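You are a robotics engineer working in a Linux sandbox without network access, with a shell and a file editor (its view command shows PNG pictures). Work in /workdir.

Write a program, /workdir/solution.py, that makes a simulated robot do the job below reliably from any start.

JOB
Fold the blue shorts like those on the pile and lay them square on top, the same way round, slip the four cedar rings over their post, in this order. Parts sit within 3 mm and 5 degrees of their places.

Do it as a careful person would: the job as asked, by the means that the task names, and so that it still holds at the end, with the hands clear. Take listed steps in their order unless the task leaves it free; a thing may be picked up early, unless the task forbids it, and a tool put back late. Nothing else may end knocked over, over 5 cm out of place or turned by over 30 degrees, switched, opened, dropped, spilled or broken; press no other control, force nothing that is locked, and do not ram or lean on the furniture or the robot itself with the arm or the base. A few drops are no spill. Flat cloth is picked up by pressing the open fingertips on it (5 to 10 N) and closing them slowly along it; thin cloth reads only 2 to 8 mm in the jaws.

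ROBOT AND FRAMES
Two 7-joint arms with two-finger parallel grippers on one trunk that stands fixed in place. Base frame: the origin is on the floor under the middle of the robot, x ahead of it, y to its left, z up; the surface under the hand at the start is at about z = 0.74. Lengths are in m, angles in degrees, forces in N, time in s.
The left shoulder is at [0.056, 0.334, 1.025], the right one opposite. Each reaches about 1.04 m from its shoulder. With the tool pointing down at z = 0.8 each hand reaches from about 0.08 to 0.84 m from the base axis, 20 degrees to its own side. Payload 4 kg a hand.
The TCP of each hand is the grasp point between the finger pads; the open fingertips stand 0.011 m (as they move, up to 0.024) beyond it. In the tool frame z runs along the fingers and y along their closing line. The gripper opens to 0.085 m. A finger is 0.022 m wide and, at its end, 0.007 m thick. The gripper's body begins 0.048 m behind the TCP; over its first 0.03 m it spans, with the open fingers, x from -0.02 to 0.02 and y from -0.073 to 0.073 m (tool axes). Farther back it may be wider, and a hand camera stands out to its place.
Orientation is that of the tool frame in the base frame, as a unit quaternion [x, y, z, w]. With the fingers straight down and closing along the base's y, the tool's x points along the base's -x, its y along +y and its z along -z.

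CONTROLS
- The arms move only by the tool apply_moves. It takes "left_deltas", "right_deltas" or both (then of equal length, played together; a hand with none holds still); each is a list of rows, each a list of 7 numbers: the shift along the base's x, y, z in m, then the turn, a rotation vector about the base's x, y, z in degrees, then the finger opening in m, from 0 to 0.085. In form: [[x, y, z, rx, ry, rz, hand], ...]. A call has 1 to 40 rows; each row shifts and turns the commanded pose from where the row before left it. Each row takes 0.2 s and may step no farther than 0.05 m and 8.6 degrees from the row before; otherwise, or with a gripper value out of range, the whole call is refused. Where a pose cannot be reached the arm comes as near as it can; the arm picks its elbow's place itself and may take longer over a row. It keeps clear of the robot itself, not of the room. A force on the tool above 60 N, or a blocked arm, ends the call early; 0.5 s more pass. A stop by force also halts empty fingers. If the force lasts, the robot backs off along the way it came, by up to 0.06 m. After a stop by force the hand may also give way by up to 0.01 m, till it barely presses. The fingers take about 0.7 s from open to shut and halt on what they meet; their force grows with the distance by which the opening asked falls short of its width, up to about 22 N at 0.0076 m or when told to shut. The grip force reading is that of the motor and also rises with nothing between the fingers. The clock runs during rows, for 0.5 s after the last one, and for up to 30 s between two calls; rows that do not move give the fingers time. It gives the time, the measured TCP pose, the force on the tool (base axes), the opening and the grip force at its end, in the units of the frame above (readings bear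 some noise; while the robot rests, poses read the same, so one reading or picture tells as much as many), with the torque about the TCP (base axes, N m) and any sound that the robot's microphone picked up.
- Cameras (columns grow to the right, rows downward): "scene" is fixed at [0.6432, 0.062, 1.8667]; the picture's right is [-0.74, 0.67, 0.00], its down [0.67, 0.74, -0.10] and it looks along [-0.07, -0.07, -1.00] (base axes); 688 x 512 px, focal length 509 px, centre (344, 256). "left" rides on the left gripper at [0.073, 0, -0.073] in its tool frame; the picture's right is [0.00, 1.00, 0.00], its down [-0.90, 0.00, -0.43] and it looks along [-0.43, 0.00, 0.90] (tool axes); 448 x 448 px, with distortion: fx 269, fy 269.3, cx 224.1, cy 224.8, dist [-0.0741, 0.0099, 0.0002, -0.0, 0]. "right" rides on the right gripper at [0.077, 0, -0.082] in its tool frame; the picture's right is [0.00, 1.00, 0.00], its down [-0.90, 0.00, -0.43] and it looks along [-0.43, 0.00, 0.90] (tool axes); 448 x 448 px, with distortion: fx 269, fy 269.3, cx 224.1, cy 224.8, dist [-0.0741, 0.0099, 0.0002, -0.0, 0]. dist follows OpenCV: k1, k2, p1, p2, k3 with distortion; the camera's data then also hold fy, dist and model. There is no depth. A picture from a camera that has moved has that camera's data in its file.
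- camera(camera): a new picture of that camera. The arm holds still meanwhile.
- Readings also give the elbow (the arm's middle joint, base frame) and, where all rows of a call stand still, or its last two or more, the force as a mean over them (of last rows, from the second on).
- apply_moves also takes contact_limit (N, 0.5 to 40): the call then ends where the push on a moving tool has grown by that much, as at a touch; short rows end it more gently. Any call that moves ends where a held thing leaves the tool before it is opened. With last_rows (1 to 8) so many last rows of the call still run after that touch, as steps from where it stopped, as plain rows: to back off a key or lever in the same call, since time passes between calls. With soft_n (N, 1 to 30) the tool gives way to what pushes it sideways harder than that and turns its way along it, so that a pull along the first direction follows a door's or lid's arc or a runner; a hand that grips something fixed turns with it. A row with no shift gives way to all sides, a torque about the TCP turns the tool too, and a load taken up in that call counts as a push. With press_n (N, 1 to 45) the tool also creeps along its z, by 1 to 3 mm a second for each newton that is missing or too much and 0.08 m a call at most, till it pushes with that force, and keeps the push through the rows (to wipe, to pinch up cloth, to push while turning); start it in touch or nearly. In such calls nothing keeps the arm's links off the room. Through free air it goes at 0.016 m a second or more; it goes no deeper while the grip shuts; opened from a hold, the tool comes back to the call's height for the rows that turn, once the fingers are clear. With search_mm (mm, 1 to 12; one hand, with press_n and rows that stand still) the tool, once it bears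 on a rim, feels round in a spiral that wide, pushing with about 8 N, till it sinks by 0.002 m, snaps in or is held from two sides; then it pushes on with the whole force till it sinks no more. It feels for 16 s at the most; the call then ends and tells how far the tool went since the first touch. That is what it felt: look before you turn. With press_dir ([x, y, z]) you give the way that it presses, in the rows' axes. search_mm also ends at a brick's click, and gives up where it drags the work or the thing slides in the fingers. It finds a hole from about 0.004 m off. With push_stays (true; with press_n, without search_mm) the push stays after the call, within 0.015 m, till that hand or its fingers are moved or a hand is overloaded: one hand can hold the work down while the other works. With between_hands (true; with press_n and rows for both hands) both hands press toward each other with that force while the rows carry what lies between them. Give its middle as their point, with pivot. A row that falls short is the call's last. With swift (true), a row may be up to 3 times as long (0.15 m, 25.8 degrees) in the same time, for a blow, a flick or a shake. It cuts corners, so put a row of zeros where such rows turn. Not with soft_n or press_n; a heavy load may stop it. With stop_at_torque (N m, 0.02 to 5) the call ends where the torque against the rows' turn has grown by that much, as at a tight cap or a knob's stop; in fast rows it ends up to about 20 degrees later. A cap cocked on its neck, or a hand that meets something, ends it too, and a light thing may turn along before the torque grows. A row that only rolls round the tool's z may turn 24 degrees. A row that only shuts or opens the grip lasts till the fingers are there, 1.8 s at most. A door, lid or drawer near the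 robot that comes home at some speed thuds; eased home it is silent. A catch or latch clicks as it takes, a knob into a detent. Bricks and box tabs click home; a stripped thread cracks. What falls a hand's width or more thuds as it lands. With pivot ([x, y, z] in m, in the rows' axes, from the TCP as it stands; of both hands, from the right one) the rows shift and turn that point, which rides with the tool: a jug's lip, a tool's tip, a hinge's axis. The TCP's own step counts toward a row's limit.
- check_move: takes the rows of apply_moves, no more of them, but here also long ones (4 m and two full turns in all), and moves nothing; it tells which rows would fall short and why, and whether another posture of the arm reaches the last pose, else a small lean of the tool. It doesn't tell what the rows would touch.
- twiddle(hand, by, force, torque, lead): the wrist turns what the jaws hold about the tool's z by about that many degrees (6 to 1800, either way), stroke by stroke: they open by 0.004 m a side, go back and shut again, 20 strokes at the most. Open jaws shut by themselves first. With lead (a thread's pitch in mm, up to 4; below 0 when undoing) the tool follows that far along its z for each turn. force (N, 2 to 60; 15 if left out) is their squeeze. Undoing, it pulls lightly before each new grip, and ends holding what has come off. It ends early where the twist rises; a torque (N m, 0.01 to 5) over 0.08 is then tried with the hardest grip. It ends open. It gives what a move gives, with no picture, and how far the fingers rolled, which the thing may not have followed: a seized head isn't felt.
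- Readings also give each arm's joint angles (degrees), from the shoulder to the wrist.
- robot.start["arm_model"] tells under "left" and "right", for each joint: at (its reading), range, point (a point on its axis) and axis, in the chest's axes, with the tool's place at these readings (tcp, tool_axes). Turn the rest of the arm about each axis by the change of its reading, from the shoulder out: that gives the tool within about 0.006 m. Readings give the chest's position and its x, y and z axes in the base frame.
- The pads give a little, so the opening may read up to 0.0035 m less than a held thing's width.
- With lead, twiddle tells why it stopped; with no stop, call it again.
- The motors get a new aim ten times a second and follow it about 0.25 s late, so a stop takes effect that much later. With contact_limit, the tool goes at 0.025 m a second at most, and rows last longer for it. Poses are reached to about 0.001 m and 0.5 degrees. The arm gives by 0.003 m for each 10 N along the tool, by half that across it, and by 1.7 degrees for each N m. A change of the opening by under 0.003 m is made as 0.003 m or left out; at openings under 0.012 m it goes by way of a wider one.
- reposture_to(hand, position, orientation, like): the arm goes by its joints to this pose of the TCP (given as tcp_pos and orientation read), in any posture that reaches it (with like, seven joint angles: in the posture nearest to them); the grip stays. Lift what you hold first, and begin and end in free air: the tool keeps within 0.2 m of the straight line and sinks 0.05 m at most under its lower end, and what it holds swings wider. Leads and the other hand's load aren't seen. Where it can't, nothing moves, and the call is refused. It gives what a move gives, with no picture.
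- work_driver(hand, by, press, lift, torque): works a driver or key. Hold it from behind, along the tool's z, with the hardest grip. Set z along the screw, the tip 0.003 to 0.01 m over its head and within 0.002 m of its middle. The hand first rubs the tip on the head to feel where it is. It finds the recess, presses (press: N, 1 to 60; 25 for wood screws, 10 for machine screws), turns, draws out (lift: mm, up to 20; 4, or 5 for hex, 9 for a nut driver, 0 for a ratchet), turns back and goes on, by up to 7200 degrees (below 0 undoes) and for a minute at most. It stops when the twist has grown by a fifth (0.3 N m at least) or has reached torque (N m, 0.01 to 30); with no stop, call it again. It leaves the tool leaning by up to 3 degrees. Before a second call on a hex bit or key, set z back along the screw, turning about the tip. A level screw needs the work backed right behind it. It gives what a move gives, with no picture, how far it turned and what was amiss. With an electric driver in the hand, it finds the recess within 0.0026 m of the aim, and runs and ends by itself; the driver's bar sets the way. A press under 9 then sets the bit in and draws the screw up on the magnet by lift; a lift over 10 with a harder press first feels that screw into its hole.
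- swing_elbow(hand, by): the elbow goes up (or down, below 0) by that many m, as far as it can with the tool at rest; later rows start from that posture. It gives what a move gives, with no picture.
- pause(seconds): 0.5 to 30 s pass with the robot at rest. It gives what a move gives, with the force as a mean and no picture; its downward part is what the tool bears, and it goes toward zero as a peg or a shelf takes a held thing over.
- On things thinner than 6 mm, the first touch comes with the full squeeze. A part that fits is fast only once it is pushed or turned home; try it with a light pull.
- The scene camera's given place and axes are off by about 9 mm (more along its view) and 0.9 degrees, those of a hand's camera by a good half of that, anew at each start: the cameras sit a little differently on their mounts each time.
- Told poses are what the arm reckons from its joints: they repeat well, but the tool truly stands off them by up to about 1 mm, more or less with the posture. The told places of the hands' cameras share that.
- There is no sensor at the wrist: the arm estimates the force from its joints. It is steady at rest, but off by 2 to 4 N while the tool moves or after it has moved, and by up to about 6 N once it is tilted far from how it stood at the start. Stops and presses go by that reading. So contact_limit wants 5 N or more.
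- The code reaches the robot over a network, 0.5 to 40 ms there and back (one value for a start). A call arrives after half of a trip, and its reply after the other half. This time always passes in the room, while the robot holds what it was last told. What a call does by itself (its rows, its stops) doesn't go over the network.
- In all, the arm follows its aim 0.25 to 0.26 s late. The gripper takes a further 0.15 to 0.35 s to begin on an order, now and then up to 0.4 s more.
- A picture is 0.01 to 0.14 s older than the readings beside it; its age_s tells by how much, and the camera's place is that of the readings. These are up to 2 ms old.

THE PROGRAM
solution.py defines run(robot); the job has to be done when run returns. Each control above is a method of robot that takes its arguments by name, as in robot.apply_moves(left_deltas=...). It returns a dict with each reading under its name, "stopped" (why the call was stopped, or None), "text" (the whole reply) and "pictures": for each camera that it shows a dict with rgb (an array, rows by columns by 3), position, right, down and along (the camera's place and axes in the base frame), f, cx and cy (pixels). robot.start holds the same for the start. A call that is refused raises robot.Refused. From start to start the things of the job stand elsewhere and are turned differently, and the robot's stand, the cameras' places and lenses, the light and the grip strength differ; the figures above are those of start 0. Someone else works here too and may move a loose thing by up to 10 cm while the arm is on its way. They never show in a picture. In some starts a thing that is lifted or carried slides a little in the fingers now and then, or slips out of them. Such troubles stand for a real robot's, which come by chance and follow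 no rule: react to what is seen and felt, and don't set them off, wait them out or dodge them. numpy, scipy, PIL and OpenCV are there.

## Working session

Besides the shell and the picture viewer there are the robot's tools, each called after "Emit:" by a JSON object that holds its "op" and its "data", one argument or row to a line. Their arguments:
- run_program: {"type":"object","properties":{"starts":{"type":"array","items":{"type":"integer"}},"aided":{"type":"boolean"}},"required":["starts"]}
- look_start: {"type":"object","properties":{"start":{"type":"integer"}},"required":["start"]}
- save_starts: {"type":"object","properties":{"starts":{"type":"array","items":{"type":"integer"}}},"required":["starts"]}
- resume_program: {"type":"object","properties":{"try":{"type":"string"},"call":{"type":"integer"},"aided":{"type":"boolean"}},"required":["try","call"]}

Start 0 reads:
time_s: 0.0
left_tcp_pos: [0.4573, 0.2937, 1.0791]
left_orientation: [0.0, 1.0, 0.0, 0.001]
left_force: [0.0, 0.0, 0.0]
left_torque: [0.0, 0.0, 0.0]
left_finger_gap: 0.0853
left_finger_force: 0.1
left_joint angles: [-42.4, 27.9, -75.4, 85.2, 27.1, 87.4, 147.6]
left_elbow: [0.1951, 0.4671, 1.399]
right_tcp_pos: [0.4326, -0.1553, 1.0652]
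right_orientation: [0.0, 1.0, 0.0, 0.0]
right_force: [0.0, 0.0, 0.0]
right_torque: [0.0, 0.0, 0.0]
right_finger_gap: 0.0853
right_finger_force: 0.1
right_joint angles: [-6.0, 19.0, -43.3, 85.5, 13.1, 80.7, 142.1]
right_elbow: [0.1911, -0.3509, 1.4239]
chest position: [-0.0, -0.0002, 1.0248]
chest axes: [[1.0, 0.0, 0.0], [0.0, 1.0, 0.0], [0.0, 0.0, 1.0]]
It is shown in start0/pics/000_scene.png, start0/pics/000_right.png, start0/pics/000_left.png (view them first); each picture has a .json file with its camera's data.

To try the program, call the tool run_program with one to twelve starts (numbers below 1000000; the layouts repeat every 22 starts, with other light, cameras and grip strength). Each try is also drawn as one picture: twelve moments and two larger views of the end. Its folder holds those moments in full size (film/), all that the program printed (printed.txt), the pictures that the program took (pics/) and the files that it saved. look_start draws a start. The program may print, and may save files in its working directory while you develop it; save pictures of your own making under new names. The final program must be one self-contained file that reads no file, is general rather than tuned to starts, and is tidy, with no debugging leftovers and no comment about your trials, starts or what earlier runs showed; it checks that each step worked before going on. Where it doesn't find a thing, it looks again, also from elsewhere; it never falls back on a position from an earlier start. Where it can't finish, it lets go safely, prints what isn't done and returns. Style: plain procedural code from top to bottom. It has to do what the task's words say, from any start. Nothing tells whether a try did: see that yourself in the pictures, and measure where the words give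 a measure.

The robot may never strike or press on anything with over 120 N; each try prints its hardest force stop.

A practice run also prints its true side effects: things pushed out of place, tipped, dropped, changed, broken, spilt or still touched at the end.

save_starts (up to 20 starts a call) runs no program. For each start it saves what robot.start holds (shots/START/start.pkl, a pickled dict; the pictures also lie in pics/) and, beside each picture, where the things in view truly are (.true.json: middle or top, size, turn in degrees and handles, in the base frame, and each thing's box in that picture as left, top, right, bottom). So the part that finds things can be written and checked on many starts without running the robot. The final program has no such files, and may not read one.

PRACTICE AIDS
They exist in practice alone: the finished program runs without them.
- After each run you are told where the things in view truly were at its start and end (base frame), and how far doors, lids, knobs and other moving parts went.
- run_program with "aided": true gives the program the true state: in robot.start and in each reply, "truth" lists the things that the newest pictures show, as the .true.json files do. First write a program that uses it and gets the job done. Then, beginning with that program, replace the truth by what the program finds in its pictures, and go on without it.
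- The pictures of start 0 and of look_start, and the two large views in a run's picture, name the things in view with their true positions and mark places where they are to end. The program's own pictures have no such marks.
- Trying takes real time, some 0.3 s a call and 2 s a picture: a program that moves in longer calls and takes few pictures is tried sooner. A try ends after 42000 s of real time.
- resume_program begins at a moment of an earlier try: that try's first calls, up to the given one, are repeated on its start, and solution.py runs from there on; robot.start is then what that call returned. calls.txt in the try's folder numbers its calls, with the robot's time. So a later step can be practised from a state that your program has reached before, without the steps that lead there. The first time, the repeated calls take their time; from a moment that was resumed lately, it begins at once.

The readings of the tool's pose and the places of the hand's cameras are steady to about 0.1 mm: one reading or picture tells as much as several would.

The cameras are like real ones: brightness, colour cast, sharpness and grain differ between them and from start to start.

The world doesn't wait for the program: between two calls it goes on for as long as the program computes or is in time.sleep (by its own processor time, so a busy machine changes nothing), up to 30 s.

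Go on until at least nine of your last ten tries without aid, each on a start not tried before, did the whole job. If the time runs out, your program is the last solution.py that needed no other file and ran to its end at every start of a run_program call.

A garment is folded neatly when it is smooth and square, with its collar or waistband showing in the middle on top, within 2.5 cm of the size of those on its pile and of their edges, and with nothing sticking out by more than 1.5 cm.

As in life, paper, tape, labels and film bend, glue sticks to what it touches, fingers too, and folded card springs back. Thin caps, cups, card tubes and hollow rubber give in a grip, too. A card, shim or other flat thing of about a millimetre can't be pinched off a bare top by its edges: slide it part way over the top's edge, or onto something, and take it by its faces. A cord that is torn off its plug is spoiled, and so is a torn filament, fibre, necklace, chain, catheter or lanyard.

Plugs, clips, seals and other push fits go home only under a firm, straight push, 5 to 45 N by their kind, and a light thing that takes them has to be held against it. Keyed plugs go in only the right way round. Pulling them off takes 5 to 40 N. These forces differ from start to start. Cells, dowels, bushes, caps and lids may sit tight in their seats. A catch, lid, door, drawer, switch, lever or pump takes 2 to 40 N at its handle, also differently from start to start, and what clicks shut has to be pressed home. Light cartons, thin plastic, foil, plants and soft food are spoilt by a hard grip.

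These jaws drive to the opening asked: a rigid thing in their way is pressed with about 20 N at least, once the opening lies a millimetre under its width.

```bash
cd /workdir; ls -laR . | head -50; cat start0/pics/*.json; nproc; free -g; python3 -c "import cv2, scipy, numpy; print(cv2.__version__, scipy.__version__, numpy.__version__)"
```

```text
.:
total 16
drwxr-xr-x  4 agent agent 4096 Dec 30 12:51 .
drwxr-xr-x 22 root  root  4096 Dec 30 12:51 ..
drwxr-xr-x  2 agent agent 4096 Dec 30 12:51 pics
drwxr-xr-x  3 agent agent 4096 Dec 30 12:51 start0

./pics:
total 8
drwxr-xr-x 2 agent agent 4096 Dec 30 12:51 .
drwxr-xr-x 4 agent agent 4096 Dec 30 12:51 ..

./start0:
total 12
drwxr-xr-x 3 agent agent 4096 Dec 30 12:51 .
drwxr-xr-x 4 agent agent 4096 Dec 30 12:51 ..
drwxr-xr-x 2 agent agent 4096 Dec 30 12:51 pics

./start0/pics:
total 1072
drwxr-xr-x 2 agent agent   4096 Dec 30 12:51 .
drwxr-xr-x 3 agent agent   4096 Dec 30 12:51 ..
-rw-r--r-- 1 agent agent    267 Jan  1  1970 000_left.json
-rw-r--r-- 1 agent agent 284948 Jan  1  1970 000_left.png
-rw-r--r-- 1 agent agent    273 Jan  1  1970 000_right.json
-rw-r--r-- 1 agent agent 275062 Jan  1  1970 000_right.png
-rw-r--r-- 1 agent agent    197 Jan  1  1970 000_scene.json
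-rw-r--r-- 1 agent agent 511609 Jan  1  1970 000_scene.png
{"position": [0.3846, 0.294, 1.1501], "right": [0.0001, 1.0, 0.0001], "down": [0.9012, -0.0001, 0.4335], "along": [0.4335, 0.0, -0.9012], "f": 269.0, "cx": 224.1, "cy": 224.8, "fy": 269.3, "dist": [-0.0741, 0.0099, 0.0002, -0.0, 0], "model": "radial", "age_s": 0.029}{"position": [0.3556, -0.1549, 1.1466], "right": [0.0001, 1.0, -0.0006], "down": [0.9021, 0.0002, 0.4316], "along": [0.4316, -0.0006, -0.9021], "f": 269.0, "cx": 224.1, "cy": 224.8, "fy": 269.3, "dist": [-0.0741, 0.0099, 0.0002, -0.0, 0], "model": "radial", "age_s": 0.023}{"position": [0.6432, 0.062, 1.8667], "right": [-0.7423, 0.6701, 0.0], "down": [0.6668, 0.7386, -0.0989], "along": [-0.0663, -0.0734, -0.9951], "f": 508.8, "cx": 344.0, "cy": 256.0, "age_s": 0.099}2
               total        used        free      shared  buff/cache   available
Mem:               3           0           3           0           0           3
Swap:              0           0           0
4.12.0 1.16.1 2.3.5
```

View /workdir/start0/pics/000_scene.png

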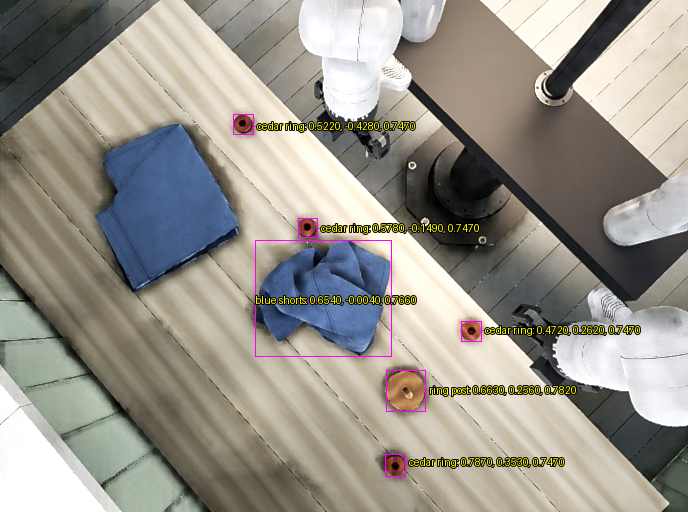

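View /workdir/start0/pics/000_right.png

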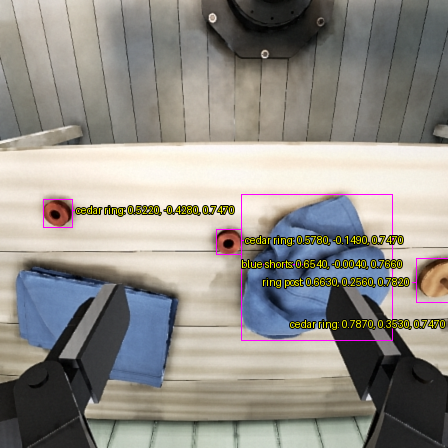

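View /workdir/start0/pics/000_left.png

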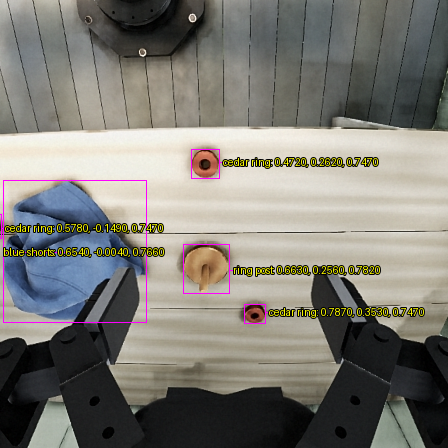

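Emit:
{"op": "save_starts", "data": {
  "starts": [0,1,2,3,4,5,6,7,8,9,10,11,12,13,14,15,16,17,18,19]
}}

```text
shots/0: start.pkl, pics/000_scene.true.json, pics/000_right.true.json, pics/000_left.true.json
shots/1: start.pkl, pics/000_scene.true.json, pics/000_right.true.json, pics/000_left.true.json
shots/2: start.pkl, pics/000_scene.true.json, pics/000_right.true.json, pics/000_left.true.json
shots/3: start.pkl, pics/000_scene.true.json, pics/000_right.true.json, pics/000_left.true.json
shots/4: start.pkl, pics/000_scene.true.json, pics/000_right.true.json, pics/000_left.true.json
shots/5: start.pkl, pics/000_scene.true.json, pics/000_right.true.json, pics/000_left.true.json
shots/6: start.pkl, pics/000_scene.true.json, pics/000_right.true.json, pics/000_left.true.json
shots/7: start.pkl, pics/000_scene.true.json, pics/000_right.true.json, pics/000_left.true.json
shots/8: start.pkl, pics/000_scene.true.json, pics/000_right.true.json, pics/000_left.true.json
shots/9: start.pkl, pics/000_scene.true.json, pics/000_right.true.json, pics/000_left.true.json
shots/10: start.pkl, pics/000_scene.true.json, pics/000_right.true.json, pics/000_left.true.json
shots/11: start.pkl, pics/000_scene.true.json, pics/000_right.true.json, pics/000_left.true.json
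shots/12: start.pkl, pics/000_scene.true.json, pics/000_right.true.json, pics/000_left.true.json
shots/13: start.pkl, pics/000_scene.true.json, pics/000_right.true.json, pics/000_left.true.json
shots/14: start.pkl, pics/000_scene.true.json, pics/000_right.true.json, pics/000_left.true.json
shots/15: start.pkl, pics/000_scene.true.json, pics/000_right.true.json, pics/000_left.true.json
shots/16: start.pkl, pics/000_scene.true.json, pics/000_right.true.json, pics/000_left.true.json
shots/17: start.pkl, pics/000_scene.true.json, pics/000_right.true.json, pics/000_left.true.json
shots/18: start.pkl, pics/000_scene.true.json, pics/000_right.true.json, pics/000_left.true.json
shots/19: start.pkl, pics/000_scene.true.json, pics/000_right.true.json, pics/000_left.true.json
```

Emit:
{"op": "save_starts", "data": {
  "starts": [20,21,22,23]
}}

```text
shots/20: start.pkl, pics/000_scene.true.json, pics/000_right.true.json, pics/000_left.true.json
shots/21: start.pkl, pics/000_scene.true.json, pics/000_right.true.json, pics/000_left.true.json
shots/22: start.pkl, pics/000_scene.true.json, pics/000_right.true.json, pics/000_left.true.json
shots/23: start.pkl, pics/000_scene.true.json, pics/000_right.true.json, pics/000_left.true.json
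```

```bash
cd /workdir; ls -la shots/0 shots/0/pics; cat shots/0/pics/000_scene.true.json; echo; python3 -c "
import pickle
d=pickle.load(open('shots/0/start.pkl','rb'))
for k,v in d.items():
    if k=='pictures':
        for c,p in v.items(): print(c,{a:(b if a!='rgb' else b.shape) for a,b in p.items()})
    else: print(k,repr(v))
"; pip list 2>/dev/null; which gcc g++ cc clang
```

```text
shots/0:
total 2228
drwxr-xr-x  3 agent agent    4096 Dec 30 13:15 .
drwxr-xr-x 26 agent agent    4096 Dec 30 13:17 ..
drwxr-xr-x  2 agent agent    4096 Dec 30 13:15 pics
-rw-r--r--  1 agent agent 2265862 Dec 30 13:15 start.pkl

shots/0/pics:
total 1096
drwxr-xr-x 2 agent agent   4096 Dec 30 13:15 .
drwxr-xr-x 3 agent agent   4096 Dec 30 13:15 ..
-rw-r--r-- 1 agent agent    267 Jan  1  1970 000_left.json
-rw-r--r-- 1 agent agent 287205 Jan  1  1970 000_left.png
-rw-r--r-- 1 agent agent   1214 Jan  1  1970 000_left.true.json
-rw-r--r-- 1 agent agent    273 Jan  1  1970 000_right.json
-rw-r--r-- 1 agent agent 275606 Jan  1  1970 000_right.png
-rw-r--r-- 1 agent agent   1216 Jan  1  1970 000_right.true.json
-rw-r--r-- 1 agent agent    197 Jan  1  1970 000_scene.json
-rw-r--r-- 1 agent agent 516510 Jan  1  1970 000_scene.png
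-rw-r--r-- 1 agent agent   1247 Jan  1  1970 000_scene.true.json
{"time_s": 0.0, "things": [{"name": "blue shorts", "centre": [0.654, -0.004, 0.766], "corners": [[0.495, 0.033, 0.751], [0.649, -0.12, 0.772], [0.803, -0.076, 0.745], [0.684, 0.139, 0.75]], "top_z": 0.82, "own_corners": [[0.682, 0.072, 0.741], [0.689, -0.104, 0.741], [0.649, 0.007, 0.761], [0.679, 0.017, 0.768]], "lies_open": 0.21, "neck": [0.695, 0.068, 0.764], "box": [255, 240, 391, 356]}, {"name": "ring post", "centre": [0.663, 0.256, 0.782], "size": [0.084, 0.084, 0.085], "yaw": 16.0, "tilt": 0, "foot_top_z": [0.74, 0.825], "box": [386, 370, 425, 411]}, {"name": "cedar ring", "centre": [0.472, 0.262, 0.747], "size": [0.042, 0.042, 0.015], "yaw": 90.0, "tilt": 0, "foot_top_z": [0.74, 0.755], "box": [461, 321, 481, 341]}, {"name": "cedar ring", "centre": [0.787, 0.353, 0.747], "size": [0.042, 0.042, 0.015], "yaw": 44.0, "tilt": 0, "foot_top_z": [0.74, 0.755], "box": [385, 454, 405, 476]}, {"name": "cedar ring", "centre": [0.578, -0.149, 0.747], "size": [0.042, 0.042, 0.015], "yaw": -119.0, "tilt": 0, "foot_top_z": [0.74, 0.755], "box": [298, 218, 317, 237]}, {"name": "cedar ring", "centre": [0.522, -0.428, 0.747], "size": [0.042, 0.042, 0.015], "yaw": 6.0, "tilt": 0, "foot_top_z": [0.74, 0.755], "box": [233, 114, 253, 134]}]}
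stopped None
text 'time_s: 0.0\nleft_tcp_pos: [0.4573, 0.2937, 1.0791]\nleft_orientation: [0.0, 1.0, 0.0, 0.001]\nleft_force: [0.0, 0.0, 0.0]\nleft_torque: [0.0, 0.0, 0.0]\nleft_finger_gap: 0.0853\nleft_finger_force: 0.1\nleft_joint angles: [-42.4, 27.9, -75.4, 85.2, 27.1, 87.4, 147.6]\nleft_elbow: [0.1951, 0.4671, 1.399]\nright_tcp_pos: [0.4326, -0.1553, 1.0652]\nright_orientation: [0.0, 1.0, 0.0, 0.0]\nright_force: [0.0, 0.0, 0.0]\nright_torque: [0.0, 0.0, 0.0]\nright_finger_gap: 0.0853\nright_finger_force: 0.1\nright_joint angles: [-6.0, 19.0, -43.3, 85.5, 13.1, 80.7, 142.1]\nright_elbow: [0.1911, -0.3509, 1.4239]\nchest position: [-0.0, -0.0002, 1.0248]\nchest axes: [[1.0, 0.0, 0.0], [0.0, 1.0, 0.0], [0.0, 0.0, 1.0]]'
time_s 0.0
left_tcp_pos [0.4573, 0.2937, 1.0791]
left_orientation [0.0, 1.0, 0.0, 0.001]
left_force [0.0, 0.0, 0.0]
left_torque [0.0, 0.0, 0.0]
left_finger_gap 0.0853
left_finger_force 0.1
left_joint angles [-42.4, 27.9, -75.4, 85.2, 27.1, 87.4, 147.6]
left_elbow [0.1951, 0.4671, 1.399]
right_tcp_pos [0.4326, -0.1553, 1.0652]
right_orientation [0.0, 1.0, 0.0, 0.0]
right_force [0.0, 0.0, 0.0]
right_torque [0.0, 0.0, 0.0]
right_finger_gap 0.0853
right_finger_force 0.1
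right_joint angles [-6.0, 19.0, -43.3, 85.5, 13.1, 80.7, 142.1]
right_elbow [0.1911, -0.3509, 1.4239]
chest position [-0.0, -0.0002, 1.0248]
chest axes [[1.0, 0.0, 0.0], [0.0, 1.0, 0.0], [0.0, 0.0, 1.0]]
scene {'position': array([0.6432, 0.062 , 1.8667]), 'right': array([-0.7423,  0.6701,  0.    ]), 'down': array([ 0.6668,  0.7386, -0.0989]), 'along': array([-0.0663, -0.0734, -0.9951]), 'f': 508.8, 'cx': 344.0, 'cy': 256.0, 'age_s': 0.099, 'rgb': (512, 688, 3)}
right {'position': array([ 0.3556, -0.1549,  1.1466]), 'right': array([ 1.e-04,  1.e+00, -6.e-04]), 'down': array([9.021e-01, 2.000e-04, 4.316e-01]), 'along': array([ 4.316e-01, -6.000e-04, -9.021e-01]), 'f': 269.0, 'cx': 224.1, 'cy': 224.8, 'fy': 269.3, 'dist': array([-0.0741,  0.0099,  0.0002, -0.    ,  0.    ]), 'model': 'radial', 'age_s': 0.023, 'rgb': (448, 448, 3)}
left {'position': array([0.3846, 0.294 , 1.1501]), 'right': array([1.e-04, 1.e+00, 1.e-04]), 'down': array([ 9.012e-01, -1.000e-04,  4.335e-01]), 'along': array([ 0.4335,  0.    , -0.9012]), 'f': 269.0, 'cx': 224.1, 'cy': 224.8, 'fy': 269.3, 'dist': array([-0.0741,  0.0099,  0.0002, -0.    ,  0.    ]), 'model': 'radial', 'age_s': 0.029, 'rgb': (448, 448, 3)}
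arm_model {'left': {'at': [-42.43, 27.94, -75.37, 85.17, 27.09, 87.42, 147.61], 'range': [[-175.0, 175.0], [-126.0, 126.0], [-175.0, 175.0], [2.0, 145.0], [-175.0, 175.0], [-117.0, 117.0], [-175.0, 175.0]], 'point': [[0.06, 0.33, -0.1284], [0.0564, 0.334, 0.0], [0.1248, 0.4052, 0.1859], [0.1947, 0.4668, 0.3746], [0.3676, 0.3505, 0.3684], [0.4569, 0.2937, 0.3638], [0.4571, 0.2936, 0.1963]], 'axis': [[0.0, 0.0, -1.0], [-0.6747, 0.7381, 0.0], [0.3459, 0.3162, 0.8834], [0.4604, 0.7632, -0.4534], [0.8438, -0.5349, -0.0436], [0.5355, 0.8445, 0.0017], [0.0021, 0.0007, -1.0]], 'slides': [False, False, False, False, False, False, False], 'tcp': [0.4574, 0.2937, 0.0543], 'tool_axes': [[-1.0, -0.0002, -0.0021], [-0.0002, 1.0, 0.0007], [0.0021, 0.0007, -1.0]]}, 'right': {'at': [-6.02, 19.0, -43.34, 85.49, 13.11, 80.7, 142.13], 'range': [[-175.0, 175.0], [-126.0, 126.0], [-175.0, 175.0], [2.0, 145.0], [-175.0, 175.0], [-117.0, 117.0], [-175.0, 175.0]], 'point': [[0.06, -0.33, -0.1284], [0.0594, -0.3353, 0.0], [0.1269, -0.3489, 0.1989], [0.1913, -0.351, 0.3993], [0.3501, -0.2197, 0.367], [0.4325, -0.1554, 0.3499], [0.4324, -0.1553, 0.1825]], 'axis': [[0.0, 0.0, 1.0], [0.1049, 0.9945, 0.0], [-0.3237, 0.0342, -0.9455], [-0.5691, 0.7913, 0.2234], [-0.779, -0.6058, 0.1616], [-0.6139, 0.7894, -0.0004], [-0.0002, 0.0003, 1.0]], 'slides': [False, False, False, False, False, False, False], 'tcp': [0.4325, -0.1553, 0.0404], 'tool_axes': [[-1.0, 0.0, -0.0002], [0.0, 1.0, -0.0003], [0.0002, -0.0003, -1.0]]}}which: no gcc in (/usr/local/sbin:/usr/local/bin:/usr/sbin:/usr/bin:/sbin:/bin)
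which: no g++ in (/usr/local/sbin:/usr/local/bin:/usr/sbin:/usr/bin:/sbin:/bin)
which: no cc in (/usr/local/sbin:/usr/local/bin:/usr/sbin:/usr/bin:/sbin:/bin)
which: no clang in (/usr/local/sbin:/usr/local/bin:/usr/sbin:/usr/bin:/sbin:/bin)
```

```bash
cd /workdir; mkdir -p v; python3 -c "
from PIL import Image, ImageDraw
import pickle
for g in range(4):
    M=Image.new('RGB',(688*3,512*2))
    for i in range(6):
        s=g*6+i
        d=pickle.load(open(f'shots/{s}/start.pkl','rb'))
        im=Image.fromarray(d['pictures']['scene']['rgb'])
        ImageDraw.Draw(im).text((5,5),str(s),fill='red')
        print(s,im.size, d['pictures']['scene']['position'], d['pictures']['scene']['along'],d['pictures']['scene']['f'],d['left_tcp_pos'],d['right_tcp_pos'],d['chest position'] if 'chest position' in d else '')
        M.paste(im,(688*(i%3),512*(i//3)))
    M.save(f'v/m{g}.png')
"
```

```text
0 (688, 512) [0.6432 0.062  1.8667] [-0.0663 -0.0734 -0.9951] 508.8 [0.4573, 0.2937, 1.0791] [0.4326, -0.1553, 1.0652] [-0.0, -0.0002, 1.0248]
1 (688, 512) [ 0.754  -0.3816  1.8483] [-0.3079  0.1837 -0.9335] 531.5 [0.5236, 0.1453, 1.0019] [0.4612, -0.2886, 1.0331] [-0.0, 0.0002, 1.0248]
2 (688, 512) [0.5398 0.3796 1.8713] [-0.0855  0.0391 -0.9956] 439.6 [0.1676, 0.6625, 1.1048] [0.3699, 0.0684, 0.9749] [-0.0, 0.0, 1.0248]
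3 (688, 512) [ 0.5519 -0.1893  1.8835] [ 0.0048 -0.1012 -0.9949] 598.2 [0.4511, -0.0875, 1.1051] [0.4192, -0.4354, 1.1055] [0.0, -0.0, 1.0247]
4 (688, 512) [0.7528 0.5474 1.8729] [-0.2571 -0.1616 -0.9528] 644.3 [0.4321, 0.522, 1.0848] [0.3762, 0.0062, 1.0186] [0.0001, 0.0001, 1.025]
5 (688, 512) [ 0.9153 -0.122   2.2546] [-0.2797  0.0864 -0.9562] 703.0 [0.505, 0.372, 1.0084] [0.4523, -0.0845, 1.1004] [0.0001, 0.0001, 1.0248]
6 (688, 512) [0.6878 0.015  1.79  ] [-0.1927  0.1747 -0.9656] 514.9 [0.4708, 0.4141, 1.0502] [0.5315, -0.1101, 1.0236] [-0.0001, -0.0002, 1.0248]
7 (688, 512) [0.6532 0.3765 1.7305] [-3.676e-01  3.000e-04 -9.300e-01] 574.9 [0.3376, 0.4726, 0.9979] [0.3711, 0.0591, 1.0345] [-0.0001, -0.0, 1.0248]
8 (688, 512) [0.6997 0.0044 1.894 ] [-0.2296  0.0176 -0.9731] 569.1 [0.4279, 0.1689, 1.0857] [0.4905, -0.2353, 1.0016] [-0.0001, -0.0, 1.0248]
9 (688, 512) [0.7546 0.1315 1.8102] [-0.2239 -0.1152 -0.9678] 498.6 [0.4693, 0.2736, 1.0837] [0.445, -0.1156, 1.0845] [0.0001, 0.0, 1.0248]
10 (688, 512) [ 0.3897 -0.0921  1.8285] [ 0.0938 -0.264  -0.96  ] 583.1 [0.376, -0.0062, 1.0104] [0.3342, -0.5163, 1.0809] [0.0001, -0.0001, 1.0249]
11 (688, 512) [0.6102 0.0623 1.9091] [ 0.021  -0.0065 -0.9998] 481.0 [0.4824, 0.2491, 1.0489] [0.4425, -0.125, 1.0817] [-0.0002, -0.0, 1.0248]
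12 (688, 512) [ 0.7059 -0.1158  2.14  ] [-0.1099  0.1013 -0.9888] 703.4 [0.4783, 0.2586, 1.0789] [0.5238, -0.145, 1.0069] [0.0002, -0.0001, 1.0247]
13 (688, 512) [0.5897 0.6768 1.9036] [-0.1743 -0.2038 -0.9634] 539.2 [0.3969, 0.5288, 1.105] [0.3762, 0.013, 1.0742] [0.0, 0.0001, 1.0248]
14 (688, 512) [0.1996 0.7074 2.1269] [ 0.1484 -0.1909 -0.9703] 703.4 [0.4289, 0.6354, 1.0193] [0.3733, 0.0419, 1.0146] [0.0, 0.0002, 1.0248]
15 (688, 512) [ 0.6871 -0.1623  1.8059] [-0.2063  0.0427 -0.9776] 572.0 [0.4375, 0.141, 1.0784] [0.5091, -0.1882, 1.0474] [0.0001, 0.0002, 1.0247]
16 (688, 512) [ 0.5777 -0.0835  1.9076] [-0.1487 -0.0741 -0.9861] 457.6 [0.4372, 0.1417, 1.0597] [0.4675, -0.2782, 1.0255] [0.0, 0.0, 1.0248]
17 (688, 512) [ 0.6378 -0.0384  1.8994] [-0.1706  0.0429 -0.9844] 562.7 [0.484, 0.2461, 1.0118] [0.414, -0.2006, 1.0923] [0.0, -0.0001, 1.0247]
18 (688, 512) [ 0.8511 -0.0561  1.8776] [-0.3408 -0.0093 -0.9401] 530.5 [0.5204, 0.1568, 1.014] [0.4023, -0.2229, 1.1015] [-0.0, -0.0, 1.0245]
19 (688, 512) [ 0.8897 -0.3603  2.2021] [-0.2547  0.2215 -0.9413] 635.6 [0.5035, 0.2046, 1.0213] [0.4946, -0.226, 1.0227] [-0.0, 0.0001, 1.0247]
20 (688, 512) [ 0.6238 -0.6887  1.817 ] [-0.0761  0.3598 -0.9299] 580.3 [0.3757, -0.0022, 1.1014] [0.5338, -0.5628, 1.0184] [0.0001, 0.0001, 1.0248]
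21 (688, 512) [ 0.7523 -0.0653  1.7993] [-0.3317  0.1336 -0.9339] 617.7 [0.4469, 0.3094, 1.0958] [0.4578, -0.0449, 0.9969] [-0.0002, -0.0002, 1.0247]
22 (688, 512) [ 0.3738 -0.3807  2.1739] [ 0.0383  0.2695 -0.9622] 650.3 [0.517, 0.2637, 1.0266] [0.4467, -0.1069, 1.0713] [0.0, -0.0, 1.0248]
23 (688, 512) [ 0.459  -0.3111  1.8919] [ 0.0074  0.123  -0.9924] 364.4 [0.4306, 0.1614, 1.0766] [0.4916, -0.2305, 1.0371] [0.0002, -0.0001, 1.0247]
```

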